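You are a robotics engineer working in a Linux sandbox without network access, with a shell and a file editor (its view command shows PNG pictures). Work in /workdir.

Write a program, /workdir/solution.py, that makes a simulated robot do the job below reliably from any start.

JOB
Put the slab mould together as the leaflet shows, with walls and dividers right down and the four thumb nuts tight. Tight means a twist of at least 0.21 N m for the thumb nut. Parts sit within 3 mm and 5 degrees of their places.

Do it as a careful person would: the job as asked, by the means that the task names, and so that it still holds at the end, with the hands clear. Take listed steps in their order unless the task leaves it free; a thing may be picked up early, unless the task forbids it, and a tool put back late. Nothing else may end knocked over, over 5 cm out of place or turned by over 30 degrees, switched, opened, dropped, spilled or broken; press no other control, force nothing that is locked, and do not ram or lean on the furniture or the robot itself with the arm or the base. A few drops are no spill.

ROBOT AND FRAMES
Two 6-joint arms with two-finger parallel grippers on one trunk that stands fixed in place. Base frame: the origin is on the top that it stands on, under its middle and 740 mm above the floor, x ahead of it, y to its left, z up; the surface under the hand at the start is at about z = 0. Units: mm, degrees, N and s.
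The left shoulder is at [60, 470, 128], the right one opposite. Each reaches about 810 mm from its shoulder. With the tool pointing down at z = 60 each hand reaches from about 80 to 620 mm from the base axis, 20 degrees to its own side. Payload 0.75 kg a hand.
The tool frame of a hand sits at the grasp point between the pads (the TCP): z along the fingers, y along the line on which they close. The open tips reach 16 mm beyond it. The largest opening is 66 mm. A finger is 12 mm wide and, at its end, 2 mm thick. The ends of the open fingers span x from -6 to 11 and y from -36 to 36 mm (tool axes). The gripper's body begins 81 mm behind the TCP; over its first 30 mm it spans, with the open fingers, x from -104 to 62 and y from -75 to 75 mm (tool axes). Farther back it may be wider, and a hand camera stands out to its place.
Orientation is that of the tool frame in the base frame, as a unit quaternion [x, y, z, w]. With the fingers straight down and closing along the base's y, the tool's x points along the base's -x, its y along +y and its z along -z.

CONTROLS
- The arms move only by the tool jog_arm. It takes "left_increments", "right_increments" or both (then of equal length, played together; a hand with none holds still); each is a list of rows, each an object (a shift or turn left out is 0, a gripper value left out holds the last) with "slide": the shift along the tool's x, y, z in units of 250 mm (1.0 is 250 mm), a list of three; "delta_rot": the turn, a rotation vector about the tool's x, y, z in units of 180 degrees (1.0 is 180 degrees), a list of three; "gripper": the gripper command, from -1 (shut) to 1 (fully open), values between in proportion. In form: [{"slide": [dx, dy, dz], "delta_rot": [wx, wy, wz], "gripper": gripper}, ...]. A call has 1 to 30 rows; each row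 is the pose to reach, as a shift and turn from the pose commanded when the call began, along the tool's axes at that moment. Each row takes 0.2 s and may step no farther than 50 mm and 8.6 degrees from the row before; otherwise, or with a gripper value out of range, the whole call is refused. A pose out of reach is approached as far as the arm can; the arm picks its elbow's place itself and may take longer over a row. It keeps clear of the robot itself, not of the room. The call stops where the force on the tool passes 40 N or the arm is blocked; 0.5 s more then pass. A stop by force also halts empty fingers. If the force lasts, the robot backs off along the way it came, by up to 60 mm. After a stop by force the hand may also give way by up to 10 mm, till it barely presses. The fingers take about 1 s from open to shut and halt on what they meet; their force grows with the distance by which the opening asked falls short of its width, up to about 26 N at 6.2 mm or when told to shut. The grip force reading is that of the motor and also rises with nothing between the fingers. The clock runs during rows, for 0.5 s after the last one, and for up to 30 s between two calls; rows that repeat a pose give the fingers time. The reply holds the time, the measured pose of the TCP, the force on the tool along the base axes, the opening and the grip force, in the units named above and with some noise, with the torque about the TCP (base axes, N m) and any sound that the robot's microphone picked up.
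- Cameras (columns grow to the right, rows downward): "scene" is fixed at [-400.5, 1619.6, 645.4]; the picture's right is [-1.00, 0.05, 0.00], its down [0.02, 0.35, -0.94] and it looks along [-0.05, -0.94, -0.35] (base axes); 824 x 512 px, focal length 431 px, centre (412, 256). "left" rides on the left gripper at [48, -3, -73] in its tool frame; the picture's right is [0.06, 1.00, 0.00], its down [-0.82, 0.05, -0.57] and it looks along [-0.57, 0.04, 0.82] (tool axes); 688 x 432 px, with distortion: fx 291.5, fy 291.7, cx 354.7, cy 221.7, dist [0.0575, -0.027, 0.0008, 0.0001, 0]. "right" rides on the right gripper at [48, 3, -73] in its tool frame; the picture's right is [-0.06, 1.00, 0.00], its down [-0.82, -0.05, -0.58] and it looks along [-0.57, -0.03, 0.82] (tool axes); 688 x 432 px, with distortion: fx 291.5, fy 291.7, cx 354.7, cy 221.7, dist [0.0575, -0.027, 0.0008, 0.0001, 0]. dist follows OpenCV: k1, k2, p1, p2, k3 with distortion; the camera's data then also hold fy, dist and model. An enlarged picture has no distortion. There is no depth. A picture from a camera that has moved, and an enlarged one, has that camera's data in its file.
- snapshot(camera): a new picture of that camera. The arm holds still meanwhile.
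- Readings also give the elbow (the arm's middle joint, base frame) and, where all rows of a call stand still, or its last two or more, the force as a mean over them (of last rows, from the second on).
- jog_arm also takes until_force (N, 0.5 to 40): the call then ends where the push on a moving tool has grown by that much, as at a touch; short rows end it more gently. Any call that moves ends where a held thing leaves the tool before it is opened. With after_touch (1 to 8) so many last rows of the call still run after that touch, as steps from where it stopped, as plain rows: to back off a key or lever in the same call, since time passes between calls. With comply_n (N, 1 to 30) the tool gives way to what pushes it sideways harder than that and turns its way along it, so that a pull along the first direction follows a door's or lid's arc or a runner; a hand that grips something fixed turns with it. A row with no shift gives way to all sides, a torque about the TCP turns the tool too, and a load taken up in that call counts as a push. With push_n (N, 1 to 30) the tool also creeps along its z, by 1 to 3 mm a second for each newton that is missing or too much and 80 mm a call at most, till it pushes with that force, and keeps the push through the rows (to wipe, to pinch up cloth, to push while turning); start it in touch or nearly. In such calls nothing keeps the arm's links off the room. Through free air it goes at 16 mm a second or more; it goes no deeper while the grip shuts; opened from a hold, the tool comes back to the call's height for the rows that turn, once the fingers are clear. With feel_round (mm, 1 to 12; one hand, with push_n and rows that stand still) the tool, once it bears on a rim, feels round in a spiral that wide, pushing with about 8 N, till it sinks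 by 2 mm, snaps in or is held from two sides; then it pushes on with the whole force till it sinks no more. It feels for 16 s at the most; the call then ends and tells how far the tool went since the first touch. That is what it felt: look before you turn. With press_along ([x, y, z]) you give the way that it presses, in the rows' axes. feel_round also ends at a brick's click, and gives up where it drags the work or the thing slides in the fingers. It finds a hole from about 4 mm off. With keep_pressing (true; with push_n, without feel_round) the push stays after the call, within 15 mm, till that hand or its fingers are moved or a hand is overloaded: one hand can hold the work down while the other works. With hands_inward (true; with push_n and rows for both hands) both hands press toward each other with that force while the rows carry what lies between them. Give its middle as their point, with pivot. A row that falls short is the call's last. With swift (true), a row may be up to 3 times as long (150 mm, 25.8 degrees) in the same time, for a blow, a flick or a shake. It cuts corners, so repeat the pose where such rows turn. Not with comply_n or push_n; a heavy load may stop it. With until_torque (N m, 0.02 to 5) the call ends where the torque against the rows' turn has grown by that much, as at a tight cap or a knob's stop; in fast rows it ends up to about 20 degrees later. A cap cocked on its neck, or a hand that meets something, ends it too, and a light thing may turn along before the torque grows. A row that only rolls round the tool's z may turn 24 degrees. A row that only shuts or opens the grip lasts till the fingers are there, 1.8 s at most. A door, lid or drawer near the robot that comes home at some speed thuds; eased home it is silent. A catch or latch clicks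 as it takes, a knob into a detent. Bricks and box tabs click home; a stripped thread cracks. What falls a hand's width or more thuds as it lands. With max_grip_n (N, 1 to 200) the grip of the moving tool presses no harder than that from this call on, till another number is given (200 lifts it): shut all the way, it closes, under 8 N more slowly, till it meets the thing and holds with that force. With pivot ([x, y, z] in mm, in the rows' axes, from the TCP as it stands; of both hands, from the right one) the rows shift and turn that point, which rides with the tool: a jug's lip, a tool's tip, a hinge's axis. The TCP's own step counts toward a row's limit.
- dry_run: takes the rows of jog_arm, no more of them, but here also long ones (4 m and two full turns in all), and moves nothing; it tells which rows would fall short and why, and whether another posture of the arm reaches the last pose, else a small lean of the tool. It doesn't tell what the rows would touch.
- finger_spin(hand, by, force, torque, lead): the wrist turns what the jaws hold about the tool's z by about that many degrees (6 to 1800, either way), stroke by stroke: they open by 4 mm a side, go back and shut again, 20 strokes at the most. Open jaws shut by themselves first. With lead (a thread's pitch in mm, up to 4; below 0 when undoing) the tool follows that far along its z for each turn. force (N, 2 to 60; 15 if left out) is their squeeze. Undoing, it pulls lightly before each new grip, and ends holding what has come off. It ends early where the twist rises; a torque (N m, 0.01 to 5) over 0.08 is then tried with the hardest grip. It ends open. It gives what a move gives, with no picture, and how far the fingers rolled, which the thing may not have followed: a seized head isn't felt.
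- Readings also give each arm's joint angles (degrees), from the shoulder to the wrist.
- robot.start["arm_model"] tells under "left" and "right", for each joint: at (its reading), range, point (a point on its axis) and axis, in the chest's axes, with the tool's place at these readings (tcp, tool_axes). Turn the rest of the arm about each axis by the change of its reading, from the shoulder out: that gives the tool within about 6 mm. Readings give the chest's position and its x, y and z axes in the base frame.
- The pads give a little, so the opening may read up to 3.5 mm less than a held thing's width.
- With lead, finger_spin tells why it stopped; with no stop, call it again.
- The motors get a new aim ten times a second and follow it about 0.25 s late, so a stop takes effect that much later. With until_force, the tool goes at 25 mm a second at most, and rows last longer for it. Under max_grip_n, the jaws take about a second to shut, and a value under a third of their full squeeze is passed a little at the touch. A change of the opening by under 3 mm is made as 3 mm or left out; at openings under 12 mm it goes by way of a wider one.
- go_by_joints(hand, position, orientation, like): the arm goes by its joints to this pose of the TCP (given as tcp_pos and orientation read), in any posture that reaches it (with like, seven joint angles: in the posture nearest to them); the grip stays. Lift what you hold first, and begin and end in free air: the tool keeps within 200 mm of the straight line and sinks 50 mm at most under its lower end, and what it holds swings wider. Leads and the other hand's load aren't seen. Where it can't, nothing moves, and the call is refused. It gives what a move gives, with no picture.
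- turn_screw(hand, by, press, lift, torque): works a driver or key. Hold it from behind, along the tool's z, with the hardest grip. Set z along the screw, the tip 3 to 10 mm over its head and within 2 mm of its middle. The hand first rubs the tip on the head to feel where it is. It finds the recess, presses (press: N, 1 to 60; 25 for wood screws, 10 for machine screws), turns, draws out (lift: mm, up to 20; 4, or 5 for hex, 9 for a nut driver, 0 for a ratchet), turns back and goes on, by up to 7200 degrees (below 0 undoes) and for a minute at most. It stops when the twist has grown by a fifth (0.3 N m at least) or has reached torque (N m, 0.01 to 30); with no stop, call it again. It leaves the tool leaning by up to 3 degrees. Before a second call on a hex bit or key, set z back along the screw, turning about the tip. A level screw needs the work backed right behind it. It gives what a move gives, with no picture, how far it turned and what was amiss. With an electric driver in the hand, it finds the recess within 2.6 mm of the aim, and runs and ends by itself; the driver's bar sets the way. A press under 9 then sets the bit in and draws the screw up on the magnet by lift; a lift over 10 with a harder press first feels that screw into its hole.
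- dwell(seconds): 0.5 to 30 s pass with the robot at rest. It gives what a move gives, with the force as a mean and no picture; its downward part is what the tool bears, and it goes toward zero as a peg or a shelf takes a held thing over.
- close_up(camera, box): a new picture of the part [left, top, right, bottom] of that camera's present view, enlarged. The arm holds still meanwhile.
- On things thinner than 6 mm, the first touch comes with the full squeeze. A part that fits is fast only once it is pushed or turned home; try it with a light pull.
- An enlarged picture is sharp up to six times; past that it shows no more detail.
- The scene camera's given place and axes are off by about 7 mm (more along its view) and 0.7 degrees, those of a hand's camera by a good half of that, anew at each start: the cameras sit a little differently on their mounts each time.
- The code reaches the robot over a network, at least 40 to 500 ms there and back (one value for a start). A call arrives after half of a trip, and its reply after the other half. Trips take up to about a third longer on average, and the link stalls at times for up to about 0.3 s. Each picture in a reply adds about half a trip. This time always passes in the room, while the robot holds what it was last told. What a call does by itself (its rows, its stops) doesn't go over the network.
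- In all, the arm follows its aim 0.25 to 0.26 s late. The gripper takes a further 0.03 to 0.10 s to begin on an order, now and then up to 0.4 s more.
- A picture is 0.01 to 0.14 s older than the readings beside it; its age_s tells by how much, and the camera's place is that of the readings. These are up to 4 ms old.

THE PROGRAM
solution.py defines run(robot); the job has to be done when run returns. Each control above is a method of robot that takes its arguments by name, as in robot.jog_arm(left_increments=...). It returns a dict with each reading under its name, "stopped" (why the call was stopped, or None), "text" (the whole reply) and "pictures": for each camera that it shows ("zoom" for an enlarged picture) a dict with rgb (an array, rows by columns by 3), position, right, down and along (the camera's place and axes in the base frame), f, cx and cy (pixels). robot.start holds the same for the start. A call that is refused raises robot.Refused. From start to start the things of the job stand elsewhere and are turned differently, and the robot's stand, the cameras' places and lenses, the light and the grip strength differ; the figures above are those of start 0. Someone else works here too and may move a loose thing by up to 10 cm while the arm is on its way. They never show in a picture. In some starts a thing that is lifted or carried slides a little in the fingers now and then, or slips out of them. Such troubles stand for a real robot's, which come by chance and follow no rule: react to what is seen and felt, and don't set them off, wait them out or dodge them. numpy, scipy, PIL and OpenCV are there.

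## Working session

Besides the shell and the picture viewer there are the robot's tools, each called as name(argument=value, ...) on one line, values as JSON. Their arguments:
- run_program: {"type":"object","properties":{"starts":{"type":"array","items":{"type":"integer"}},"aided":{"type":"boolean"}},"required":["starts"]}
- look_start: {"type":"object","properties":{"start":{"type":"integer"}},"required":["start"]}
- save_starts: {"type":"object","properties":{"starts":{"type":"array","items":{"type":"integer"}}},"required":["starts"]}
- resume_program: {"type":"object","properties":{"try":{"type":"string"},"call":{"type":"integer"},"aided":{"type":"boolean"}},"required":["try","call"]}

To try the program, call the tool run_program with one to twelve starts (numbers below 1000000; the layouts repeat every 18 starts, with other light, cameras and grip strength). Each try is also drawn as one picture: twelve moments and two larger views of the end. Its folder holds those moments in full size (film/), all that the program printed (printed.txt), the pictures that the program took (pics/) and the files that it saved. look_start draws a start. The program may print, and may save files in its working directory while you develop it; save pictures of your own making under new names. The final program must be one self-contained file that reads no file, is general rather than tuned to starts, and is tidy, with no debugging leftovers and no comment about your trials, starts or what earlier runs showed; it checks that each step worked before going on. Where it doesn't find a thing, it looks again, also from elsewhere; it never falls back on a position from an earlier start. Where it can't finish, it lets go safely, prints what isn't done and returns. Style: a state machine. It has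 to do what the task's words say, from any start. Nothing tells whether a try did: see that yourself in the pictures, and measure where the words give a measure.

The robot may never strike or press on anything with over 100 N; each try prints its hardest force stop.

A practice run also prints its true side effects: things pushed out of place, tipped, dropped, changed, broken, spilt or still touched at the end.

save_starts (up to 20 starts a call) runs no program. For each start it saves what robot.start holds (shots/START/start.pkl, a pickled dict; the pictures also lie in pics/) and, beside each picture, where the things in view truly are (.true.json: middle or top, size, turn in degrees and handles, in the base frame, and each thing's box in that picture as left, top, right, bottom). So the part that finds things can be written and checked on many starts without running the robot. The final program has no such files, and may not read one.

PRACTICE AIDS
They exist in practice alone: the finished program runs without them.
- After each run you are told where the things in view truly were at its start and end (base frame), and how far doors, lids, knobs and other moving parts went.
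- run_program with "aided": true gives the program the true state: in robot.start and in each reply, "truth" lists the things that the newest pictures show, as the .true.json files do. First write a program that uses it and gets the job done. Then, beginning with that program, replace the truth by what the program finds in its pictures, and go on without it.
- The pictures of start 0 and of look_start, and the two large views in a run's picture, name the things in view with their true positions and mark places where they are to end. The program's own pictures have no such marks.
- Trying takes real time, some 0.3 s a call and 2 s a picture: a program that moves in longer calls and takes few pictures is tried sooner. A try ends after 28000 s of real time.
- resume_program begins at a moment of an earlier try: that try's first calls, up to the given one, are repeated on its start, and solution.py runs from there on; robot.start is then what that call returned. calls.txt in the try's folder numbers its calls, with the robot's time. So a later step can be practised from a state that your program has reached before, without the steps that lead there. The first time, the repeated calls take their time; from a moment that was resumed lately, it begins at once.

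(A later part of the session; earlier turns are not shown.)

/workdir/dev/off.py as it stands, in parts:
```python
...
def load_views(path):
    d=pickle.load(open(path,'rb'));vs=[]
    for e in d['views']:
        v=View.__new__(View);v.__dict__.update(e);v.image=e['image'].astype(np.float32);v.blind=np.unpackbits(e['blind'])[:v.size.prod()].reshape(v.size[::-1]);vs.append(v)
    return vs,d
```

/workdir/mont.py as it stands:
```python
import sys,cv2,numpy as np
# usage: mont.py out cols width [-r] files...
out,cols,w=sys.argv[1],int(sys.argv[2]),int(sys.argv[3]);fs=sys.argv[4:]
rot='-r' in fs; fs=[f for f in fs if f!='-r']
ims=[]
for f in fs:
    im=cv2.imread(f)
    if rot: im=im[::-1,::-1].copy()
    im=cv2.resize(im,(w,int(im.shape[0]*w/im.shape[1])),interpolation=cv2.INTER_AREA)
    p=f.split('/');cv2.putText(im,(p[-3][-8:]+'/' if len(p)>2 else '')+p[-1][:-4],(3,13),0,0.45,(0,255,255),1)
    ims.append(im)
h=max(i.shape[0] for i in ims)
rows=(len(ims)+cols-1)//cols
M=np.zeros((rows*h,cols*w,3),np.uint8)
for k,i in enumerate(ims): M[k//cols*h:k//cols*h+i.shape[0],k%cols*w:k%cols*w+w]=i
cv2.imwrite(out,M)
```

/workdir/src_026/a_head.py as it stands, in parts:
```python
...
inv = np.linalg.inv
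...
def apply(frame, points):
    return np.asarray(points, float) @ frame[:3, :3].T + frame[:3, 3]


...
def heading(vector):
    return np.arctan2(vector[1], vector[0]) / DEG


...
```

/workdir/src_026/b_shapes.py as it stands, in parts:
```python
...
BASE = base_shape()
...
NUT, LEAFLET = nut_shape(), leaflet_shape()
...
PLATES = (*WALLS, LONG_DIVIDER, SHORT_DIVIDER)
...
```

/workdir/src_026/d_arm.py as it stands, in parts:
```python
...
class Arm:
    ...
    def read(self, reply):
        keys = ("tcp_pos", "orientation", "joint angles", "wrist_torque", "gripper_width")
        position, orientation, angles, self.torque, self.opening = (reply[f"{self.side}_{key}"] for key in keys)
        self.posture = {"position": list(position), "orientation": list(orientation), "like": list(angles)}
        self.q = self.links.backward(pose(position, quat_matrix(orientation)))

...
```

```bash
cd /workdir && cat src/k_job.py; cat runs/027_start217/log.txt | tail -60
```

```text
# ---------------------------------------------------------------------------- the job

PATIENCE = 8


class Job:
    """The state machine: each state is a method that does one step and returns the next state."""

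    def __init__(self, robot):
        self.room, self.troubles = Room(robot), (Trouble, robot.Refused, np.linalg.LinAlgError)
        self.mould = self.origin = self.stands = None
        self.arm = self.slot = self.placement = self.yard = self.nut = self.hint = self.pending = None
        self.setbacks, self.drags, self.given_up = Counter(), 0, []

    def run(self):
        state = self.look_round
        while state:
            try:
                state = state()
            except self.troubles as trouble:
                print(f"Setback in {state.__name__}: {trouble}.")
                state = self.recover(state, trouble)

    # ------------------------------------------------------------------------ setbacks

    def recover(self, state, trouble):
        """The state with which to go on after a setback."""
        self.setbacks[self.slot] += 1
        slipped = isinstance(trouble, Slipped)
        if slipped and self.arm and self.arm.load:
            self.hint, self.arm.load = self.arm.pose[:3, 3], None
        if self.setbacks[self.slot] > PATIENCE:
            return self.finish if self.setbacks[self.slot] > 2 * PATIENCE else self.give_up
        if isinstance(trouble, MouldMoved) and state != self.find_mould:
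            self.pending = self.carry if self.arm and self.arm.load else state
            return self.find_mould
        if self.slot is None or state in (self.find_mould, self.find_stand) and not slipped:
            return state
        return self.recover_nut(state, trouble) if self.slot.shape is NUT else self.recover_plate(state, trouble)

    def patiently(self, effort, state):
        """Counts an effort against the present part; gives the state unless that was one too many."""
        self.setbacks[self.slot] += effort
        return state if self.setbacks[self.slot] <= PATIENCE else self.give_up

    def recover_plate(self, state, trouble):
        if self.arm.load:
            return self.carry
        if state in (self.release_plate, self.check_plate, self.retake_plate):
            self.placement.stations = None
            return self.check_plate
        if isinstance(trouble, Slipped):
            if state != self.pick_plate and self.placement.over_slot():
                return self.release_plate
            self.stands[self.arm].take_back(self.slot.shape)
        return self.find_stand if isinstance(trouble, Lost) else self.pick_plate

    def recover_nut(self, state, trouble):
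        if self.arm.load:
            return self.carry if state in (self.carry, self.start_nut) else self.put_nut_back
        if state in (self.find_nut, self.turn_nut, self.pick_nut, self.carry) or isinstance(trouble, NutGone):
            return self.find_nut
        return self.check_nut

    def find_mould(self):
        for arm in self.room.arms:
            self.room.travel(arm, arm.park)
        self.mould.search(self.room, next(arm for arm in self.room.arms if not arm.load))
        if self.placement:
            self.placement.stations = None
        return self.pending

    def find_stand(self):
        self.stands[self.arm].search(self.room, self.arm)
        return self.pick_plate

    def put_nut_back(self):
        self.room.put_back(self.arm)
        return self.find_nut

    def give_up(self):
        """Lets go of the part in hand; the other nuts can still go on without one nut, but not without a plate."""
        self.given_up.append(self.slot)
        for arm in self.room.arms:
            if arm.load:
                self.room.put_back(arm)
            else:
                arm.grip(min(arm.opening + 18, FULL_OPENING))
        return self.choose if self.slot and self.slot.shape is NUT else self.finish

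    # ------------------------------------------------------------------------ the base

    def look_round(self):
        self.origin, stands = survey(self.room)
        self.mould = Mould(self.origin)
        self.stands = {arm: Stand(frame) for arm, frame in stands.items()}
        return self.position_base

    def position_base(self):
        """Draws the base a little by one of its studs if it lies too far off or too near the mast."""
        obstacles = [(stand.body.pose, (62, 116)) for stand in self.stands.values()]
        obstacles.append((self.room.leaflet @ pose(100 * X), (100, 215)))
        plan = plan_drag(self.room, self.mould.pose, self.origin, obstacles)
        if plan is None or self.drags >= 2 or self.setbacks[None] >= 4:
            return self.choose
        self.mould.drag(self.room, *plan)
        self.drags += 1
        return self.position_base

    def choose(self):
        """Takes the next part in the leaflet's order, and the arm that will set it in."""
        self.hint = None
        for pair in PLATE_STEPS:
            slots = [slot for slot in pair if slot not in self.mould.parts]
            if slots:
                shape = slots[0].shape
                arms = [arm for arm in self.room.arms if self.stands[arm].holds(shape)]
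                order = min((slots, slots[::-1]), key=lambda order: sum(
                    plan_plate(self.room, arm, self.stands[arm].pose_of(shape), slot, self.mould)[0]
                    for arm, slot in zip(arms, order)))
                self.arm, self.slot = arms[0], order[0]
                return self.pick_plate
        slots = [slot for slot in NUT_SLOTS if slot not in [*self.mould.parts, *self.given_up]]
        if not slots:
            return self.finish
        arm = self.arm = self.room.arms[len(slots) % 2]
        studs = {slot: apply(self.mould.pose, slot.pose[:3, 3]) for slot in slots}
        self.slot = min(slots, key=lambda slot: stud_cost(arm, studs[slot]) - stud_cost(arm.partner, studs[slot]))
        return self.find_nut

    # ------------------------------------------------------------------------ walls and dividers

    def pick_plate(self):
        room, arm, shape, stand = self.room, self.arm, self.slot.shape, self.stands[self.arm]
        plate = stand.pose_of(shape)
        grip, turn = self.plan_grip(plate)
        yaw = heading(-(plate @ inv(grip))[:3, 0]) + (0, 30, -30)[self.setbacks[self.slot] % 3]
        room.face(arm, plate[:3, 3] + 25 * Z, yaw, 66, 220, off_axis=16)
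        plate = stand.locate(arm.look(), shape, 14)
        room.travel(arm, raised(plate @ inv(grip), 50), FULL_OPENING)
        pinch_plate(arm, shape, stand.locate(arm.look(), shape, 5), grip)
        stand.give(shape)
        self.placement = Placement(room, self.mould, arm, self.slot, turn)
        room.rise(arm)
        return self.carry

    def plan_grip(self, plate):
        cost, load, turn = plan_plate(self.room, self.arm, plate, self.slot, self.mould)
        if not np.isfinite(cost):
            raise Trouble(f"the {self.slot.shape.name} or its place is out of reach")
        return load.grip, turn

    def carry(self):
        self.placement.bring()
        return self.start_nut if self.slot.shape is NUT else self.insert_plate

    def insert_plate(self):
        for _ in range(3):
            self.placement.aim()
            if self.placement.enter() and self.placement.lower():
                return self.release_plate
        raise Trouble(f"the {self.slot.shape.name} does not go in")

    def release_plate(self):
        self.placement.let_go()
        return self.check_plate

    def check_plate(self):
        if not self.placement.seated() and not self.placement.seated():
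            return self.patiently(2, self.retake_plate)
        self.mould.add(self.slot, self.placement.part)
        return self.choose

    def retake_plate(self):
        """Takes hold of a plate that stands in the mould but is not down, to set it in anew."""
        placement = self.placement
        plate = self.mould.pose @ placement.part.pose
        _, load, _ = plan_plate(self.room, self.arm, plate, self.slot, self.mould, [placement.turn])
        if load is None:
            raise Trouble(f"the {self.slot.shape.name} is out of reach")
        self.room.travel(self.arm, raised(plate @ inv(load.grip), 50))
        pinch_plate(self.arm, self.slot.shape, plate, load.grip)
        return self.carry

    # ------------------------------------------------------------------------ nuts

    def find_nut(self):
        self.yard = NutYard(self.room, self.mould, self.arm, self.stands[self.arm])
        self.nut = self.yard.search(self.hint)
        if self.nut is None:
            print(f"The {self.arm.side} hand finds no nut.")
            return self.patiently(4, self.find_nut)
        return self.take_nut

    def take_nut(self):
        self.hint = self.nut[:3, 3]
        return self.turn_nut if tilt_of(self.nut) else self.pick_nut

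    def turn_nut(self):
        self.hint = self.yard.turn(self.nut)
        self.nut = self.yard.examine(self.hint)
        return self.patiently(0.5, self.take_nut)

    def pick_nut(self):
        self.yard.pick(self.nut)
        self.placement = NutPlacement(self.room, self.mould, self.arm, self.slot)
        return self.carry

    def start_nut(self):
        for _ in range(3):
            self.placement.aim()
            if self.placement.enter():
                self.placement.catch_thread()
                return self.turn_down
        raise Trouble("the nut does not go onto its stud")

    def turn_down(self):
        stiff = self.placement.stroke()
        return self.tighten_nut if stiff or self.placement.turned > 2300 else self.regrip_nut

    def regrip_nut(self):
        if self.placement.turned > 3000:
            raise Trouble("the nut does not get tight")
        self.placement.regrip()
        return self.turn_down

    def tighten_nut(self):
        if self.placement.rolled > self.placement.sweep - 25:
            self.placement.regrip()
        self.placement.tighten()
        return self.check_nut if self.placement.twist > TWIST_NEEDED else self.patiently(0.5, self.regrip_nut)

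    def check_nut(self):
        """A nut is done if it was felt to be tight and is seen to be down; else the hand goes back to it."""
        placement = self.placement
        height = placement.inspect()
        if height < 1.5 and placement.twist > TWIST_NEEDED:
            placement.part.pose = placement.part.seat = self.slot.pose
            self.mould.parts[self.slot] = placement.part
            return self.choose
        placement.come_back(max(height, 0))
        return self.patiently(1, self.regrip_nut)

    # ------------------------------------------------------------------------ the end

    def finish(self):
        """Takes the hands away and tells what is not done."""
        for arm in self.room.arms:
            with suppress(*self.troubles):
                self.room.travel(arm, arm.park)
        done = self.mould.parts if self.mould else {}
        missing = Counter(slot.shape.name for slot in itertools.chain(*PLATE_STEPS, NUT_SLOTS) if slot not in done)
        if missing:
            print("Not done:", ", ".join(f"{count} x {name}" for name, count in missing.items()))
        else:
            print("The mould is together and its four nuts are tight.")


def run(robot):
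    Job(robot).run()
1526  tighten 0.33 drag 0.03 in 6 grip 32.0
1526 == check_nut left thumb nut call 787
1533  inspect 0.3 [([218.0, 150.0, 79.0], 0)]
1533 == choose left thumb nut call 792
1533 == find_nut right thumb nut call 792
1547  read FAIL -2 310 -465 21 []
1557  read FAIL -2 343 -559 14 []
1582  read 27 s0.91 282 -386 21 t0 h0 [([283.0, -387.0, 21.0], 0)]
1582 == pick_nut right thumb nut call 810
1588  follow 20 s0.87 0.1 0.2
1592  follow 25 s0.91 -0.2 0.0
1599  steer -0.28 -0.07 -0.00 0.01 h 8.1 in 4
1601  follow 25 s0.88 0.4 0.2
1606  took pitch -0 yaw 30 off -1.4 -0.0 -0.0 w 26.2
1606 == carry right thumb nut call 824
1619  obs1 s0.73 2.2 -2.1 103.1 | 2.2 -2.1 103.1 Fz -2 su 1.4 -1.4 -1.4 -0.2 -0.2
1619 == start_nut right thumb nut call 828
1628  obs2 s0.71 -2.6 -2.8 85.9 | -2.6 -2.8 85.9 Fz 0 su -0.8 -1.3 -1.3 0.5 0.5
1638  obs2 s0.70 1.0 -1.6 88.8 | 1.0 -1.6 88.8 Fz -1 su 0.1 -0.3 -0.3 0.8 0.8
1655  steer 1.28 0.57 0.00 0.01 h 6.9 in 10
1658  obs1 s0.68 -0.7 -0.8 76.4 | -0.7 -0.8 76.4 Fz 10 su -0.2 -0.2 -0.2 -0.1 -0.1
1678  stroke False turned 300 F 0 4 6 Tz 0.07 w 26.2 dz 14.4
1681  follow 19 s0.91 -0.2 -2.1
1685  follow 21 s0.87 -0.4 -0.5
1685  off -1.1 -1.0 at 165.4 8.2
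1694  steer 0.60 -0.14 0.00 -0.07 h -3.7 in 5
1706  stroke False turned 600 F 1 4 3 Tz 0.06 w 26.5 dz 11.0
1710  follow 24 s0.90 0.2 -0.3
1714  follow 22 s0.84 -0.0 -0.5
1714  off 1.9 -0.0 at 165.5 7.4
1716  steer -0.68 -0.44 -0.00 0.04 h 3.3 in 0
1730  stroke False turned 899 F 0 0 2 Tz 0.00 w 26.5 dz 12.0
1733  follow 23 s0.90 0.3 0.4
1738  follow 22 s0.88 -0.8 -0.5
1738  off -1.2 0.8 at 165.1 7.3
1743  steer 0.60 -0.40 -0.00 0.03 h 4.7 in 2
1758  stroke False turned 1197 F -0 1 3 Tz 0.05 w 26.5 dz 13.9
1762  follow 25 s0.90 0.5 -0.0
1766  follow 22 s0.88 -0.7 -0.6
1766  off 0.8 0.7 at 164.9 6.7
1780  stroke False turned 1497 F -0 -3 2 Tz 0.07 w 26.5 dz 13.1
1784  follow 25 s0.92 0.6 -0.4
1788  follow 22 s0.90 -0.5 -0.5
1788  off 0.6 -0.4 at 165.0 5.7
1802  stroke False turned 1798 F 1 3 1 Tz 0.06 w 26.5 dz 12.4
1806  follow 23 s0.90 0.5 0.7
1810  follow 23 s0.88 -0.5 -0.4
1810  off 0.7 0.4 at 165.1 6.0
1822  stroke False turned 2097 F 1 2 0 Tz 0.07 w 26.5 dz 12.5
1826  follow 24 s0.88 0.3 0.4
1830  follow 23 s0.87 -0.1 -0.4
1830  off 1.5 0.4 at 165.3 5.9
1834  steer -0.64 -0.07 0.00 -0.00 h -1.9 in 2
1839  STOP right stopped in row 10 (right hand): the torque grew by the amount asked; the commanded pose is now the measured one 165 6 93 []
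1839  stroke True turned 2165 F -0 0 1 Tz -0.25 w 26.5 dz 13.5
1839 == tighten_nut right thumb nut call 931
1844  tighten 0.38 drag 0.06 in 4 grip 32.5
1844 == check_nut right thumb nut call 935
1851  inspect 1.2 [([168.0, 6.0, 79.0], 0)]
1851 END
```

```bash
cd /workdir && ls runs/027_start217 | head -40; grep -n "inspect" runs/027_start217/log.txt; cat dev/off.py dev/dv.py dev/p_drop2.py; cat build.sh
```

```text
001_96_stand.jpg
002_99_stand.jpg
003_113_o.jpg
004_120_o.jpg
005_120_o.jpg
006_132_o.jpg
007_134_o.jpg
008_138_o.jpg
009_148_o.jpg
010_148_o.jpg
011_152_stand.jpg
012_155_stand.jpg
013_172_o.jpg
014_179_o.jpg
015_179_o.jpg
016_199_o.jpg
017_201_o.jpg
018_205_o.jpg
019_212_o.jpg
020_212_o.jpg
021_216_stand.jpg
022_219_stand.jpg
023_239_o.jpg
024_249_o.jpg
025_249_o.jpg
026_258_o.jpg
027_260_o.jpg
028_263_o.jpg
029_274_o.jpg
030_274_o.jpg
031_281_stand.jpg
032_284_stand.jpg
033_301_o.jpg
034_310_o.jpg
035_310_o.jpg
036_318_o.jpg
037_318_o.jpg
038_326_o.jpg
039_326_o.jpg
040_335_o.jpg
174: 969  inspect -0.4 [([444.0, 74.0, 79.0], 0)]
226:1243  inspect -0.2 [([394.0, -71.0, 79.0], 0)]
280:1533  inspect 0.3 [([218.0, 150.0, 79.0], 0)]
336:1851  inspect 1.2 [([168.0, 6.0, 79.0], 0)]
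exec(open('/workdir/dev/dv.py').read())
class R: Refused=KeyError
def load_state(path):
    d=pickle.load(open(path,'rb'));r=R();r.start=d['start'];job=Job(r);slots=[s for p in PLATE_STEPS for s in p]+NUT_SLOTS;job.stands={}
    for a,e,(T,left) in zip(job.room.arms,d['arms'],d['stands']):
        a.aim,a.rest_lag,a.eye,a.links.errors=e['aim'],e['rest_lag'],e['eye'],e['errors'];job.stands[a]=Stand(T)
        for i,s in enumerate(PLATES):
            if i not in left: job.stands[a].give(s)
    job.room.leaflet,job.origin,job.mould=d['leaflet'],d['origin'],Mould(d['mould'])
    for i,T in d['parts'].items(): job.mould.parts[slots[i]]=Body(T,slots[i].shape)
    return job
def load_views(path):
    d=pickle.load(open(path,'rb'));vs=[]
    for e in d['views']:
        v=View.__new__(View);v.__dict__.update(e);v.image=e['image'].astype(np.float32);v.blind=np.unpackbits(e['blind'])[:v.size.prod()].reshape(v.size[::-1]);vs.append(v)
    return vs,d
import os
os.environ['OPENBLAS_NUM_THREADS']='1'
import glob,pickle,time,sys
for _f in sorted(glob.glob('/workdir/src/*.py')): exec(compile(open(_f).read(),_f,'exec'))
np.set_printoptions(suppress=True,linewidth=200,precision=2)
def campose(p):
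    U,_,V=np.linalg.svd(np.array([p['right'],p['down'],p['along']]).T);return pose(p['position'],U@V)
def draw(view,bodies,scene=None,scale=1,flip=True):
    im=np.clip(view.image[...,::-1],0,255).astype(np.uint8).copy()
    im[view.blind>0]=im[view.blind>0]//2+np.array([50,0,50],np.uint8)
    im=cv2.resize(im,None,fx=scale,fy=scale,interpolation=cv2.INTER_CUBIC)
    for b in bodies:
        t=Trace(view,b,scene or bodies,4,5)
        if not t.count: continue
        o,w=t.peaks();ok=((abs(o)<0.6+t.spread[:,None])&(w>0.25)).any(1)
        for p,k in zip(t.pixels,ok): cv2.circle(im,tuple(((p+.5)*scale*16-8).astype(int)),14,(0,255,255) if k else (0,0,255),-1,cv2.LINE_AA,4)
    return im[::-1,::-1].copy() if flip else im
def sheet(ims,out,cols=2,w=None,labels=None):
    if w: ims=[cv2.resize(i,(w,int(i.shape[0]*w/i.shape[1])),interpolation=cv2.INTER_AREA) for i in ims]
    h=max(i.shape[0] for i in ims);w=max(i.shape[1] for i in ims)
    M=np.zeros(((len(ims)+cols-1)//cols*h,cols*w,3),np.uint8)
    for k,i in enumerate(ims):
        i=i.copy()
        if labels: cv2.putText(i,str(labels[k]),(3,14),0,0.5,(0,255,0),1)
        M[k//cols*h:k//cols*h+i.shape[0],k%cols*w:k%cols*w+i.shape[1]]=i
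    cv2.imwrite(out,M)
SH={s.name:s for s in PLATES}
def truth_bodies(tr):
    out={}
    for o in tr:
        c=o['centre']
        if o['name']=='mould base': out['base']=Body(flat_pose(c[0],c[1],0,o['yaw']),BASE)
    for sg,h in((1,'left'),(-1,'right')):
        ps=[o for o in tr if o['name'] in SH and o['centre'][1]*sg>0]
        if not ps: continue
        a=[o for o in ps if o['name']=='side wall'][0]
        b=Body(flat_pose(*a['centre'][:2],0,a['yaw']))
        b.parts=[(s,pose((0,y,12+s.size[2]/2))) for s,y in zip(PLATES,(0,51,95,135))];out[h]=b
    return out
class Done(BaseException): pass
def run(robot):
    global TAP,START
    START=robot.start;TAP=Tap(robot);job=Job(TAP);room=job.room;seed=int(os.getcwd().split('start')[-1]);rng=np.random.default_rng(seed)
    try:
        if seed<1000:
            _i=NutPlacement.inspect;_a=Placement.aim
            def inspect(s):
                keep=[];_l=s.arm.look;s.arm.look=lambda *a,**k:keep.append(_l(*a,**k)) or keep[-1]
                try: h=_i(s)
                finally: del s.arm.look
                if h>1.2:
                    dump('insp',keep,bodies=[(b.parts[0][0].name,b.pose,b.seat) for b in s.mould.bodies],part=s.part.pose,mould=s.mould.pose,slot=s.slot.pose);raise Done
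                return h
            NutPlacement.inspect=inspect
            if seed==223: job.given_up+=NUT_SLOTS
            job.run()
        else:
            k=seed//1000-5;_b=Placement.bring;_t=Job.choose
            def bring(s):
                if s.slot.shape is not PLATES[k]: return _b(s)
                arm=s.arm;room.travel(arm.partner,arm.partner.park)
                way=room.way(arm,room.aloft(arm,arm.pose),room.aloft(arm,s.hand_for(s.slot.entries[0]+12)),arm.partner.balls(arm.partner.pose))
                d=np.cumsum([norm((a-b)[:3,3]) for a,b in zip([arm.pose]+way,way)]);want=rng.uniform(15,200);i=min(np.searchsorted(d,want),len(way)-2)
                if i>1: arm.follow(way[:i-1])
                try: arm.follow(way[max(i-1,0):i+1],s.slot.shape.size[1]+8)
                except Slipped: pass
                last=arm.pose@arm.load.grip;arm.load=None;TAP.dwell(seconds=1);p=np.r_[last[:2,3],30];views=[];b=heading(p-arm.links.shoulder)
                for turn,el in((60,62),(-60,62),(0,75),(130,60),(-130,60)):
                    with suppress(Trouble): room.face(arm,p,b+turn,el,320,off_axis=16);views.append(arm.look());tr=TAP.truth
                st=job.stands[arm];slots=[s for p in PLATE_STEPS for s in p]
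                dump('drop',views,last=last,shape=s.slot.shape.name,side=arm.side,stand=st.body.pose,left=[p[0].name for p in st.body.parts],mould=job.mould.pose,parts={slots.index(s):b.pose for s,b in job.mould.parts.items()},errors=[a.links.errors for a in room.arms],leaflet=room.leaflet)
                log('DROP',arm.side,s.slot.shape.name,'%.0f'%d[i],fm(last[:3,3],0),[(o['name'][:5],fm(o['centre'],0),o['yaw'],o.get('tilt')) for o in TAP.truth if o['name']==s.slot.shape.name and norm(o['centre']-p)<150])
                room.travel(arm,arm.park)
                if arm.side=='right': raise Done
                job.arm=arm.partner;job.slot=min(PLATE_STEPS[k],key=lambda t:plan_plate(room,job.arm,job.stands[job.arm].pose_of(t.shape),t,job.mould)[0]);job.pick_plate();job.placement.bring()
            Placement.bring=bring;job.run()
    except Done: pass
    log('END')
#!/bin/bash
# build.sh [dev tail files...] : concatenates src (+ dev tails) into solution.py
cd /workdir; cat src/*.py "$@" > solution.py; python3 -c "import ast;ast.parse(open('solution.py').read())" && wc -l solution.py
```

```bash
cd /workdir && grep -n -i "setback\|cannot\|== " runs/027_start223/log.txt | head -60; cat runs/027_start223/printed.txt | tail; cat runs/026_start217/printed.txt; cat dev/d_log.py
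```

```text
1:   0 == look_round   call 0
5:  53 == position_base   call 26
6:  79 == position_base   call 37
7:  79 == choose   call 37
8:  79 == pick_plate left side wall call 37
9:  92 == carry left side wall call 46
11: 102 == insert_plate left side wall call 50
17: 125 == check_plate left side wall call 69
19: 128 == choose left side wall call 72
20: 128 == pick_plate right side wall call 72
21: 144 == carry right side wall call 81
23: 151 == insert_plate right side wall call 84
29: 177 == check_plate right side wall call 105
31: 181 == choose right side wall call 108
32: 181 == pick_plate left end wall call 108
33: 196 == carry left end wall call 117
35: 203 == insert_plate left end wall call 120
42: 231 == check_plate left end wall call 142
44: 236 == choose left end wall call 145
45: 236 == pick_plate right end wall call 145
46: 250 == carry right end wall call 154
48: 258 == insert_plate right end wall call 157
56: 304 == check_plate right end wall call 189
58: 309 == choose right end wall call 192
59: 309 == pick_plate left long divider call 192
60: 321 == carry left long divider call 200
62: 331 == insert_plate left long divider call 204
68: 355 == check_plate left long divider call 223
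70: 358 == choose left long divider call 226
71: 358 == pick_plate right long divider call 226
72: 372 == carry right long divider call 234
74: 384 == insert_plate right long divider call 238
83: 428 == check_plate right long divider call 269
85: 432 == choose right long divider call 272
86: 432 == pick_plate left short divider call 272
87: 447 == carry left short divider call 280
89: 458 == insert_plate left short divider call 283
101: 519 == check_plate left short divider call 324
103: 525 == choose left short divider call 327
104: 525 == pick_plate right short divider call 327
105: 541 == carry right short divider call 336
107: 551 == insert_plate right short divider call 339
114: 577 == check_plate right short divider call 358
116: 583 == choose right short divider call 361
117: 583 == finish right short divider call 361
Not done: 4 x thumb nut
Not done: 1 x thumb nut
LOG=open('log.txt','w');SHOTS=[]
def log(*a): print('%4.0f'%TAP.clock,*a,file=LOG,flush=True)
fm=lambda v,p=1:' '.join('%.*f'%(p,x) for x in np.ravel(v))
def jpg(name,im): SHOTS.append(1);cv2.imwrite(f'{len(SHOTS):03d}_{TAP.clock:.0f}_{name}.jpg',im,[1,80])
_obs=Placement.observe
def _observe(self,count):
    keep=[];_v=self.views
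    def vs(c): r=_v(c);keep.extend(r);return r
    self.views=vs
    try:
        self.expect();pre=self.miss();m=_obs(self,count)
        log(f' obs{len(keep)} s{self.support:.2f}',fm(m[0]),'|',fm(m[1]),'Fz %.0f'%TAP.last[self.arm.side+'_contact_force'][2],'su',fm((m-pre).ravel()[[0,1,4,2,5]]))
        return m
    finally:
        del self.views
        for v in keep[-2:]: jpg('o',draw(v,[self.part,*self.mould.bodies],[self.part,*self.mould.bodies,self.hand()]))
Placement.observe=_observe
_reg=Mould.register
def _register(self,view,blockers=(),*a,**k):
    try: return _reg(self,view,blockers,*a,**k)
    except Trouble:
        w=view.pose;view.pose=inv(self.pose)@w;jpg('regfail',draw(view,self.bodies,[*self.bodies,*blockers]));view.pose=w;raise
Mould.register=_register
_loc=Stand.locate
def _locate(self,view,shape,slack):
    try:
        p=_loc(self,view,shape,slack);shape is self.dropped and log(' askew',fm(difference(inv(self.pose_of(shape))@p,np.eye(4))),[(fm(apply(inv(p),x['centre']),0),x.get('tilt')) for x in TAP.truth or [] if x['name']==shape.name and norm(x['centre']-p[:3,3])<60]);jpg('stand',draw(view,[Body(p,shape)]));return p
    except Trouble: jpg('standfail',draw(view,[self.body]));raise
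Stand.locate=_locate
_steer=Arm.steer
def steer(self,goal,point,lever,**k):
    n=TAP.n;_steer(self,goal,point,lever,**k)
    S=self.slopes(point)[:,[0,1,4,5]];w=difference(goal@pose(point),self.pose@pose(point))[[0,1,2,5]];st=np.linalg.solve(S,w);st[1]=0
    log(' steer',fm(S@st*(1,1,0,lever*DEG),2),'h %.1f'%-w[2],'in',TAP.n-n)
Arm.steer=steer
_wig=Arm.wiggle
def wiggle(self,p,r,l): log(' wiggle',r);STAT['wiggle']+=1;_wig(self,p,r,l)
Arm.wiggle=wiggle
STAT=Counter();CUR=['']
_res=Arm.resume
def resume(self,r,a):
    if r.get('stopped') or 'reach' in r['text']: log(' STOP',self.side,r.get('stopped'),fm(self.pose[:3,3],0),[l for l in r['text'].split('\n') if 'reach' in l])
    _res(self,r,a)
Arm.resume=resume
def _run(self,state=None):
    state=state or self.look_round;last=None
    while state:
        if state.__name__ not in('turn_down','regrip_nut','take_nut','release_plate'): log('==',state.__name__,self.arm.side if self.arm else '',self.slot.shape.name if self.slot else '','call',TAP.n)
        last=state
        try: state=state()
        except self.troubles as t:
            log('TROUBLE',repr(t),[f'{f.name}:{f.lineno}' for f in traceback.extract_tb(t.__traceback__)][1:]);state=self.recover(state,t);isinstance(t,Slipped) and scene('slip')
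        if state and not any(a.load for a in self.room.arms) and state.__name__=='choose': save(self)
Job.run=_run
def save(job):
    M=job.mould;slots=[s for p in PLATE_STEPS for s in p]+NUT_SLOTS
    pickle.dump(dict(start={k:v for k,v in START.items()},arms=[{k:getattr(a,k) for k in('aim','rest_lag','eye')}|{'errors':a.links.errors} for a in job.room.arms],leaflet=job.room.leaflet,origin=job.origin,mould=M.pose,
      parts={slots.index(s):b.pose for s,b in M.parts.items()},stands=[(job.stands[a].body.pose,[PLATES.index(p[0]) for p in job.stands[a].body.parts]) for a in job.room.arms]),open(f'state_{TAP.n}.pkl','wb'))
def restore(robot,path):
    global TAP,START
    d=pickle.load(open(path,'rb'));now=robot.start;START=d['start'];TAP=Tap(robot);TAP.start=START;job=Job(TAP);TAP.clock=now.get('clock',0)
    slots=[s for p in PLATE_STEPS for s in p]+NUT_SLOTS;job.stands={}
    for a,e,(T,left) in zip(job.room.arms,d['arms'],d['stands']):
        a.aim,a.rest_lag,a.eye,a.links.errors=e['aim'],e['rest_lag'],e['eye'],e['errors'];a.take(TAP.dwell(seconds=.5));job.stands[a]=Stand(T)
        for i,s in enumerate(PLATES):
            if i not in left: job.stands[a].give(s)
    job.room.leaflet,job.origin,job.mould=d['leaflet'],d['origin'],Mould(d['mould'])
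    for i,T in d['parts'].items(): job.mould.parts[slots[i]]=Body(T,slots[i].shape)
    return job
desc=lambda T:'%s t%.0f h%.0f'%(fm(T[:3,3],0),angle_between(T[:3,2],Z),heading(T[:3,2]))
def crop(v,n,size=240):
    s=size/v.span(n.pose[:3,3],70);im=draw(v,[n],scale=s,flip=False);c=((v.project(n.pose[:3,3])[0]+.5)*s)
    return cv2.getRectSubPix(im,(size,size),tuple(map(float,c)))[::-1,::-1].copy()
def tnut(p):
    n=[o for o in TAP.truth or [] if o['name']=='thumb nut' and norm(o['centre']-p[:3])<40]
    return [(o['centre'],o['tilt']) for o in n]
def dump(name,views,**k):
    pickle.dump(dict(views=[dict(image=v.image.astype(np.float16),pose=v.pose.copy(),focal=v.focal,centre=v.centre,lens=v.lens,size=v.size,blind=np.packbits(v.blind)) for v in views],truth=TAP.truth,**k),open(f'{name}_{TAP.n}.pkl','wb'))
_match=match_nut;SCORE=[0]
def match_nut(*a): r=_match(*a);SCORE[0]=r[0];return r
_read=read_nut
def read_nut(views,centre):
    if TAP.truth: dump('read',views,centre=centre)
    try: T=_read(views,centre)
    except Lost: log(' read FAIL %.0f'%SCORE[0],fm(centre,0),tnut(centre));jpg('readfail',np.hstack([crop(v,Body(pose(centre),NUT)) for v in views]));raise
    n=Body(T,NUT);log(' read %.0f s%.2f'%(SCORE[0],Fit(views,[n],{}).support(n)),desc(T),tnut(T[:3,3]));jpg('read',np.hstack([crop(v,n) for v in views]));return T
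_fol=follow_nut
def follow_nut(view,frame,reach):
    try: T=_fol(view,frame,reach)
    except Lost: log(' follow FAIL %.0f'%SCORE[0],tnut(frame[:3,3]));jpg('followfail',crop(view,Body(frame,NUT)));raise
    n=Body(T,NUT);log(' follow %.0f s%.2f'%(SCORE[0],Fit([view],[n],{}).support(n)),fm((T-frame)[:2,3]));jpg('follow',crop(view,n));return T
_take=NutYard.take
def take(self,nut,hand,exact):
    _take(self,nut,hand,exact);g=self.arm.load.grip
    log(' took pitch %.0f'%(np.arcsin(-hand[2,0])/DEG),'yaw %.0f'%heading(-hand[:3,0]),'off',fm((g-inv(hand)@nut)[:3,3]),'w',self.arm.opening)
NutYard.take=take
def wrapm(cls,name,f):
    old=getattr(cls,name)
    def new(self,*a,**k): n=TAP.n;r=old(self,*a,**k);f(self,r,TAP.n-n);return r
    setattr(cls,name,new)
wrapm(NutPlacement,'stroke',lambda s,r,n:log(' stroke',r,'turned %.0f'%s.turned,'F',fm(TAP.last[s.arm.side+'_contact_force'],0),'Tz %.2f'%s.arm.torque[2],'w',s.arm.opening,'dz %.1f'%(s.arm.pose[2,3]-s.part.pose[2,3])))
wrapm(NutPlacement,'off_centre',lambda s,r,n:log(' off',fm(r),'at',fm(s.part.pose[:2,3])))
wrapm(NutPlacement,'tighten',lambda s,r,n:log(' tighten %.2f drag %.2f'%(s.twist,np.median(s.drags)),'in',n,'grip',TAP.last[s.arm.side+'_grasp_force']))
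wrapm(NutPlacement,'inspect',lambda s,r,n:log(' inspect %.1f'%r,tnut(apply(s.mould.pose,s.slot.pose[:3,3]))))
_meas=Mould.measure
def measure(self,views,part,*a):
    r=_meas(self,views,part,*a)
    if len(a)==2: jpg('insp',draw(views[0],[part,*self.bodies]))
    return r
Mould.measure=measure
_sl=survey_leaflet
def survey_leaflet(s,b):
    T=_sl(s,b);o=[o for o in TAP.truth or [] if 'leaflet' in o['name']];l=Body(T,LEAFLET)
    log(' leaflet s%.2f'%Fit([x.view for x in s if x.body is b],[l],{}).support(l),[(fm(apply(inv(T),o['centre']),0),round(heading(T[:3,0])-90-o['yaw'])) for o in o]);return T
def scene(tag):
    r=TAP.close_up(camera='scene',box=[110,170,350,320]);jpg(tag,next(iter(r['pictures'].values()))['rgb'][...,::-1])
    log('  truth',[(o['name'][:5],fm(o['centre'],0),o.get('tilt')) for o in TAP.truth or [] if 'leaf' not in o['name']])
def run(robot):
    global TAP,START
    START=robot.start;TAP=Tap(robot);Job(TAP).run();log('END',dict(STAT),'cpu %.0f'%time.process_time())
```

```bash
cd /workdir && ls runs/027_start217/*insp* && python3 mont.py v/a.jpg 2 800 runs/027_start217/*insp.jpg; sed -n 48,56p runs/027_start223/log.txt;  sed -n 74,101p runs/027_start223/log.txt
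```

```text
runs/027_start217/128_969_insp.jpg
runs/027_start217/153_1243_insp.jpg
runs/027_start217/176_1533_insp.jpg
runs/027_start217/203_1851_insp.jpg
runs/027_start217/insp_940.pkl
 258 == insert_plate right end wall call 157
 267  obs2 s0.95 -0.1 4.0 76.5 | -0.1 3.5 75.4 Fz -0 su -0.0 -0.1 -0.2 -0.1 -0.2
 274  obs2 s0.96 1.1 -1.0 75.7 | 1.1 0.0 74.8 Fz 1 su 0.6 -0.3 0.0 -0.7 -0.3
 282  obs2 s0.95 0.9 -0.8 76.3 | 0.9 -1.2 75.4 Fz 0 su -0.1 -0.1 -0.1 -0.0 -0.1
 293  steer 0.05 -0.21 -0.00 -0.20 h 5.0 in 8
 296  obs1 s0.96 0.8 0.4 61.2 | 0.8 0.6 61.7 Fz 5 su -0.1 0.0 0.0 -0.3 -0.2
 297  obs1 s0.96 0.2 -0.1 52.5 | 0.2 -0.3 53.7 Fz 4 su 0.1 -0.0 -0.0 -0.5 -0.4
 300  obs1 s0.95 -0.5 -0.3 19.8 | -0.5 -0.2 19.6 Fz 13 su -0.8 -0.2 0.1 0.7 0.0
 304 == check_plate right end wall call 189
 384 == insert_plate right long divider call 238
 392  obs2 s0.95 -3.0 1.1 75.6 | -3.0 0.9 73.2 Fz -3 su 0.4 0.9 0.3 -0.5 -0.3
 399  obs2 s0.96 -3.5 -0.4 75.0 | -3.6 -0.5 70.7 Fz -1 su -0.0 0.2 0.4 -0.2 -0.4
 406  obs2 s0.95 -2.6 1.2 73.3 | -2.6 0.9 69.5 Fz 1 su 0.6 0.1 -0.1 -0.4 0.1
 413  obs2 s0.96 -4.0 0.6 78.4 | -4.1 1.0 74.4 Fz 2 su -0.2 0.5 1.1 -0.4 -0.5
 417  steer 0.01 -0.17 -0.00 -0.01 h 6.7 in 2
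 420  obs1 s0.92 -0.7 0.0 60.8 | -0.7 0.5 60.1 Fz 2 su 0.1 -0.1 0.1 -0.2 -0.4
 421  obs1 s0.93 -0.7 0.0 58.2 | -0.7 0.4 57.2 Fz 2 su -0.0 -0.0 -0.1 0.2 -0.0
 424  obs1 s0.90 -0.5 0.5 20.0 | -0.5 0.3 20.2 Fz 15 su 0.9 -0.1 -0.5 -0.7 0.1
 428 == check_plate right long divider call 269
 432  obs2 s0.91 -0.8 0.4 20.4 | -0.8 0.7 20.2 Fz -6 su -0.8 0.4 0.7 0.4 0.2
 432 == choose right long divider call 272
 432 == pick_plate left short divider call 272
 447 == carry left short divider call 280
 458  obs1 s0.95 -2.0 0.2 104.9 | -2.0 -0.3 107.2 Fz -5 su -1.5 0.2 -0.7 -1.3 -0.9
 458 == insert_plate left short divider call 283
 467  obs2 s0.95 -0.1 -1.5 85.6 | -0.1 -0.9 85.6 Fz -1 su 0.4 -0.5 0.1 -0.1 0.3
 476  obs2 s0.91 1.9 -2.6 89.5 | 1.9 -2.4 89.3 Fz -4 su 0.0 -0.7 -0.3 1.1 1.4
 484  obs2 s0.91 1.1 -0.2 93.8 | 1.0 -1.4 90.9 Fz -1 su 0.2 0.4 -0.3 1.8 1.0
 499  steer 0.29 0.29 -0.00 -0.25 h 9.0 in 10
 502  obs1 s0.95 -1.2 -2.8 80.0 | -1.2 -2.2 79.6 Fz -3 su -0.8 -0.4 -0.1 0.6 1.0
 504  wiggle 1.5
 508  obs1 s0.93 4.3 1.4 75.9 | 4.3 0.2 77.3 Fz -4 su 0.1 -0.2 -0.4 -0.2 -0.3
 510  obs1 s0.97 -0.2 -1.0 67.0 | -0.2 -0.5 66.0 Fz 4 su -0.4 -0.1 -0.1 0.3 -0.1
 512  obs1 s0.96 0.3 -0.6 59.7 | 0.3 -0.9 59.4 Fz 4 su 0.2 0.1 -0.0 -0.1 -0.1
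 515  obs1 s0.96 0.1 -0.7 21.9 | 0.1 -0.3 21.2 Fz 4 su -0.4 0.1 0.0 0.4 0.4
 516  obs1 s0.95 0.1 -0.8 20.6 | 0.1 -0.3 20.4 Fz 12 su 0.1 -0.0 0.1 -0.5 0.2
 519 == check_plate left short divider call 324
```

View /workdir/v/a.jpg

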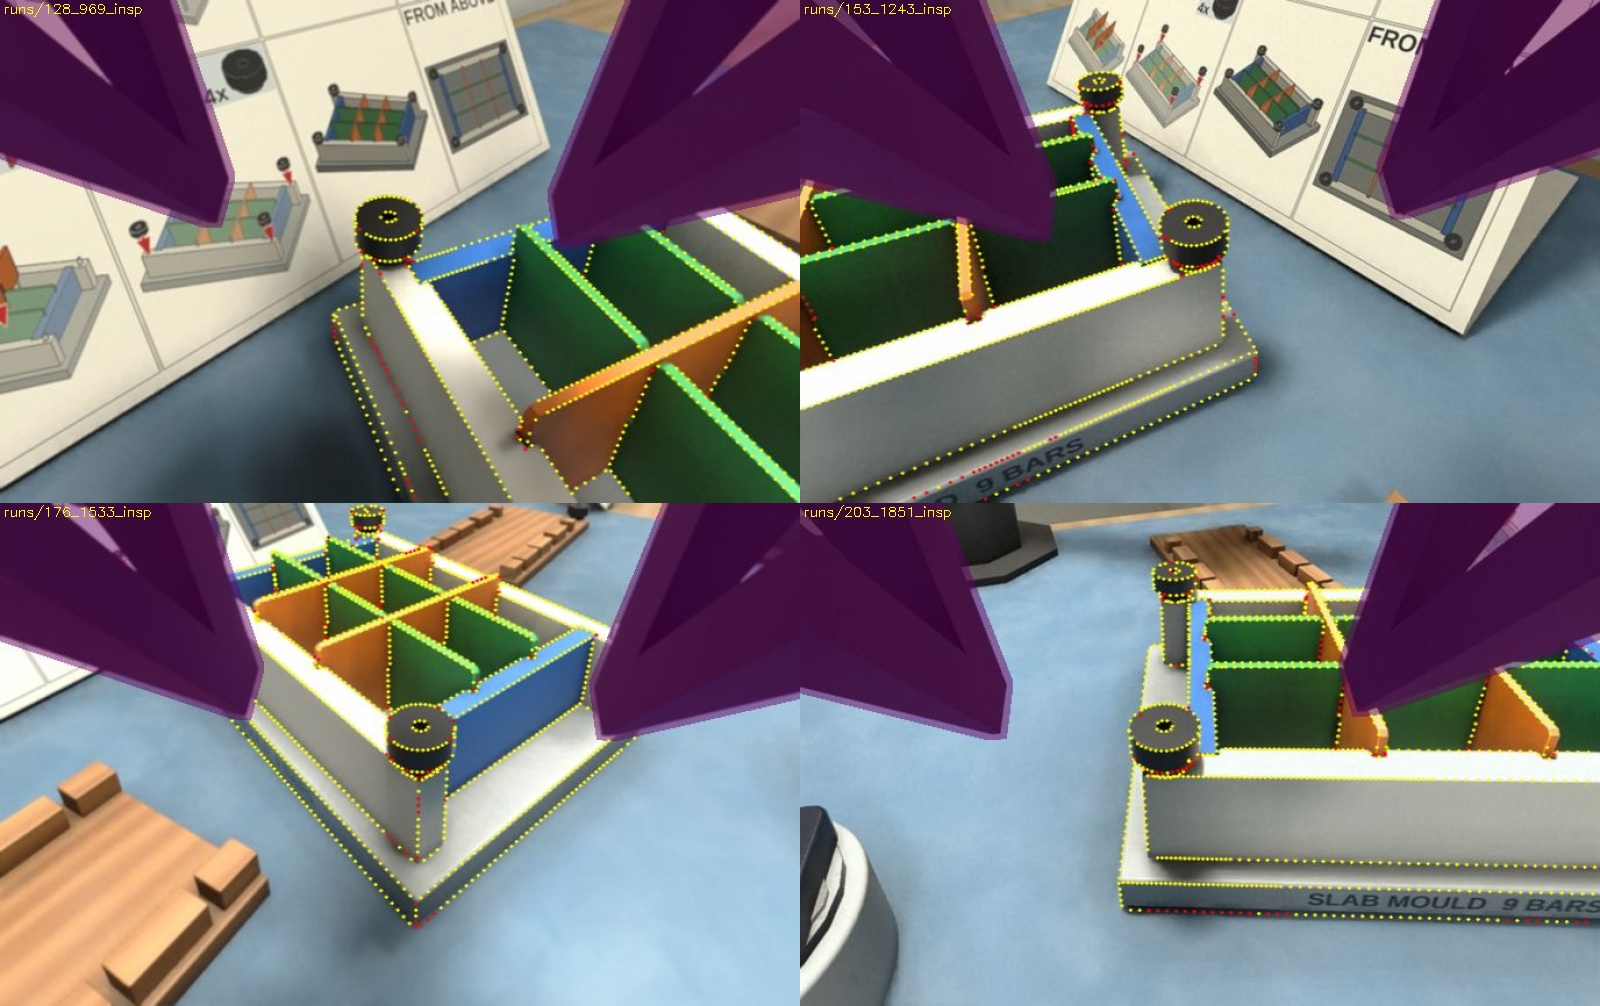

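```bash
cd /workdir && cat > /tmp/t1.py <<'E'
exec(open('/workdir/dev/off.py').read())
vs,d=load_views('runs/027_start217/insp_940.pkl')
S={s.name:s for s in (*PLATES,NUT,BASE)}
for n,p,s in d['bodies']: print(n,p[:3,3],heading(p[:3,0]),'seat',s[:3,3])
print(d['part'][:3,3],d['slot'][:3,3])
M=d['mould']
for o in d['truth']:
    if o['name'] in S or 'base' in o['name']: print(o['name'],apply(inv(M),o['centre']))
E
python3 /tmp/t1.py; head -c 1500 runs/026_start223/calls.txt; cat runs/026_start223/printed.txt; ls runs/026_start223
```

```text
base [0. 0. 0.] 0.0 seat [0. 0. 0.]
side wall [ -0.21 -75.74  45.  ] 0.014699452420313328 seat [ -0.15 -75.69  45.  ]
side wall [ 0.05 75.07 45.  ] 179.97188982355684 seat [-0.24 75.42 45.  ]
end wall [103.97  -0.09  45.  ] 89.86704777176722 seat [103.79  -0.02  45.  ]
end wall [-103.32   -0.62   45.  ] -90.05361059365575 seat [-103.49   -0.5    45.  ]
long divider [ -0.11 -23.13  51.  ] -179.98170174417783 seat [  0.31 -23.24  51.  ]
long divider [-0.25 22.49 51.  ] 0.0017212458841349113 seat [-0.28 22.5  51.  ]
short divider [-33.06  -0.48  51.  ] -90.14594073563478 seat [-33.34  -0.15  51.  ]
short divider [32.89  0.24 51.  ] -89.91910247783282 seat [32.73  0.21 51.  ]
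thumb nut [-119.4  -75.7   79. ] 1.8963690165464796e-15 seat [-119.4  -75.7   79. ]
thumb nut [-119.4   75.7   79. ] 2.92376516435771e-17 seat [-119.4   75.7   79. ]
thumb nut [119.34 -75.7   79.  ] -0.00013252272279036656 seat [119.4 -75.7  79. ]
[119.26  75.69  80.25] [119.4  75.7  79. ]
mould base [-2.95 -0.21 41.  ]
side wall [ -3.73 -76.42  45.  ]
end wall [100.46  -0.29  45.  ]
long divider [ -3.53 -23.61  51.  ]
short divider [-36.47  -0.92  51.  ]
side wall [-3.12 75.68 45.  ]
end wall [-106.36   -0.13   45.  ]
long divider [-3.32 22.87 51.  ]
short divider [29.62  0.18 51.  ]
thumb nut [115.49 -76.47  79.  ]
thumb nut [116.42  74.69  79.  ]
1 2.2 s jog_arm
2 4.6 s jog_arm
3 7.0 s jog_arm
4 7.1 s snapshot
5 9.8 s jog_arm
6 9.9 s snapshot
7 13.8 s jog_arm
8 13.9 s snapshot
9 19.7 s jog_arm
10 19.7 s snapshot
11 24.2 s jog_arm
12 24.3 s snapshot
13 27.8 s jog_arm
14 27.9 s snapshot
15 31.9 s jog_arm
16 32.0 s snapshot
17 34.5 s jog_arm
18 34.5 s snapshot
19 38.6 s jog_arm
20 38.7 s snapshot
21 44.8 s jog_arm
22 44.9 s snapshot
23 49.3 s jog_arm
24 49.4 s snapshot
25 52.8 s jog_arm
26 52.9 s snapshot
27 61.5 s jog_arm
28 61.5 s snapshot
29 66.0 s jog_arm
30 67.8 s jog_arm
31 69.4 s jog_arm
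32 71.9 s jog_arm
33 72.6 s jog_arm
34 74.0 s jog_arm
35 75.8 s jog_arm
36 80.2 s jog_arm
37 80.3 s snapshot
38 83.8 s jog_arm
39 83.9 s snapshot
40 85.4 s jog_arm
41 86.2 s jog_arm
42 86.3 s snapshot
43 88.0 s jog_arm
44 89.7 s jog_arm
45 91.1 s jog_arm
46 93.5 s jog_arm
47 99.9 s jog_arm
48 101.1 s jog_arm
49 103.7 s jog_arm
50 103.8 s close_up
51 105.2 s jog_arm
52 106.0 s jog_arm
53 106.1 s close_up
54 109.1 s jog_arm
55 109.2 s close_up
56 111.0 s jog_arm
57 112.3 s jog_arm
58 113.7 s jog_arm
59 115.1 s jog_arm
60 116.5 s jog_arm
61 117.8 s jog_arm
62 119.2 s jog_arm
63 120.6 s jog_arm
64 122.6 s jog_arm
65 123.5 s jog_arm
66 123.6 s close_up
67 125.0 s jog_arm
68 125.0 s close_up
69 127.8 s jog_arm
70 127.9 s close_up
71 129.2 s jog_arm
72 130.8 s jog_arm
73 130.8 s close_up
74 133.9 s jog_arm
75 134.0 s close_up
76 139.2 s jog_arm
77 139.3 s snapshot
78 140.8 s jog_arm
79 141.6 s jog_arm
80 141.7 s snapshot
81 143.4 s jog_aSetback in insert_plate: the end wall cannot be lined up.
Setback in insert_plate: the end wall cannot be lined up.
The mould is together and its four nuts are tight.
calls.txt
film
film.png
pics
printed.txt
solution.py
```

```bash
cd /workdir && ls runs/026_start223/pics | grep png | sed -n 25,120p | tr '\n' ' '; sed -n 85,260p runs/026_start223/calls.txt | awk '{printf "%s:%s:%s ", $1,$2,substr($4,1,1)}'
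```

```text
088_zoom.png 091_zoom.png 094_zoom.png 096_right.png 1000_zoom.png 1009_right.png 100_right.png 1012_right.png 1024_right.png 1027_right.png 1033_right.png 1036_right.png 1045_right.png 1048_right.png 1056_right.png 1059_right.png 1068_right.png 1071_right.png 1079_right.png 1082_right.png 108_zoom.png 1098_zoom.png 111_zoom.png 113_zoom.png 122_zoom.png 124_zoom.png 127_zoom.png 130_zoom.png 133_zoom.png 135_zoom.png 138_left.png 141_left.png 149_zoom.png 152_zoom.png 155_zoom.png 158_zoom.png 160_zoom.png 163_zoom.png 166_zoom.png 169_zoom.png 171_zoom.png 174_zoom.png 177_zoom.png 180_zoom.png 182_zoom.png 186_zoom.png 190_zoom.png 192_zoom.png 195_zoom.png 197_zoom.png 201_zoom.png 203_zoom.png 206_zoom.png 208_zoom.png 212_zoom.png 214_zoom.png 217_zoom.png 219_zoom.png 224_zoom.png 227_zoom.png 229_zoom.png 232_zoom.png 234_zoom.png 238_zoom.png 240_zoom.png 243_zoom.png 245_zoom.png 251_zoom.png 253_zoom.png 255_zoom.png 258_zoom.png 260_zoom.png 262_right.png 266_right.png 273_zoom.png 277_zoom.png 279_zoom.png 282_zoom.png 284_zoom.png 287_zoom.png 290_zoom.png 299_zoom.png 301_zoom.png 303_zoom.png 306_zoom.png 309_zoom.png 311_left.png 313_left.png 322_zoom.png 325_zoom.png 327_zoom.png 330_zoom.png 332_zoom.png 338_zoom.png 340_zoom.png 342_zoom.png 85:154.2:j 86:156.6:j 87:156.6:c 88:158.0:j 89:158.8:j 90:158.8:c 91:162.3:j 92:162.3:c 93:163.9:j 94:165.3:j 95:166.7:j 96:168.0:j 97:170.0:j 98:171.2:j 99:171.3:c 100:172.6:j 101:172.7:c 102:173.8:j 103:177.8:j 104:177.8:c 105:180.7:j 106:180.8:c 107:182.1:j 108:183.7:j 109:183.8:c 110:187.2:j 111:187.3:c 112:192.7:j 113:192.8:s 114:194.3:j 115:195.0:j 116:195.1:s 117:196.8:j 118:198.6:j 119:199.9:j 120:202.3:j 121:205.3:j 122:209.1:j 123:209.2:c 124:211.0:j 125:211.7:j 126:211.8:c 127:216.4:j 128:216.4:c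 129:217.8:j 130:218.6:j 131:218.7:c 132:223.2:j 133:223.2:c 134:224.7:j 135:225.4:j 136:225.5:c 137:229.9:j 138:230.0:c 139:231.4:j 140:232.2:j 141:232.3:c 142:236.6:j 143:236.7:c 144:238.4:j 145:239.1:j 146:239.2:c 147:243.6:j 148:243.6:c 149:245.1:j 150:245.8:j 151:245.9:c 152:250.2:j 153:250.3:c 154:252.1:j 155:253.5:j 156:254.5:j 157:254.5:c 158:256.5:j 159:257.3:j 160:257.4:c 161:261.7:j 162:261.8:c 163:263.4:j 164:264.3:j 165:264.4:c 166:268.7:j 167:268.8:c 168:270.5:j 169:271.2:j 170:271.3:c 171:275.6:j 172:275.7:c 173:277.1:j 174:277.9:j 175:278.0:c 176:282.4:j 177:282.5:c 178:284.1:j 179:284.8:j 180:284.9:c 181:289.2:j 182:289.2:c 183:290.6:j 184:291.4:j 185:291.4:c 186:295.7:j 187:295.8:c 188:297.6:j 189:299.0:j 190:299.9:j 191:300.0:c 192:302.0:j 193:302.8:j 194:302.8:c 195:307.2:j 196:307.3:c 197:308.8:j 198:309.5:j 199:309.6:c 200:313.9:j 201:314.0:c 202:315.3:j 203:316.0:j 204:316.1:c 205:320.4:j 206:320.4:c 207:321.8:j 208:322.6:j 209:322.6:c 210:326.9:j 211:327.0:c 212:328.7:j 213:330.0:j 214:332.0:j 215:333.0:j 216:333.1:c 217:334.0:j 218:334.1:c 219:337.1:j 220:337.1:c 221:338.7:j 222:340.3:j 223:340.4:c 224:344.6:j 225:344.7:c 226:349.1:j 227:349.2:s 228:350.7:j 229:351.5:j 230:351.6:s 231:353.2:j 232:355.0:j 233:356.4:j 234:358.8:j 235:362.9:j 236:366.5:j 237:366.6:c 238:368.5:j 239:369.3:j 240:369.4:c 241:374.9:j 242:375.0:c 243:376.0:j 244:376.8:j 245:376.8:c 246:382.4:j 247:382.5:c 248:383.8:j 249:384.6:j 250:384.6:c 251:390.1:j 252:390.2:c 253:391.9:j 254:393.3:j 255:394.7:j 256:396.0:j 257:397.4:j 258:398.8:j 259:400.6:j 260:401.5:j 
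```

```bash
cd /workdir/runs/026_start223/pics && python3 ../../../mont.py ../../../v/a.jpg 4 480 -r 152_zoom.png 158_zoom.png 160_zoom.png 166_zoom.png 169_zoom.png 174_zoom.png 177_zoom.png 182_zoom.png 190_zoom.png 197_zoom.png 201_zoom.png 208_zoom.png 212_zoom.png 219_zoom.png 227_zoom.png 234_zoom.png
```

```text
(no output)
```

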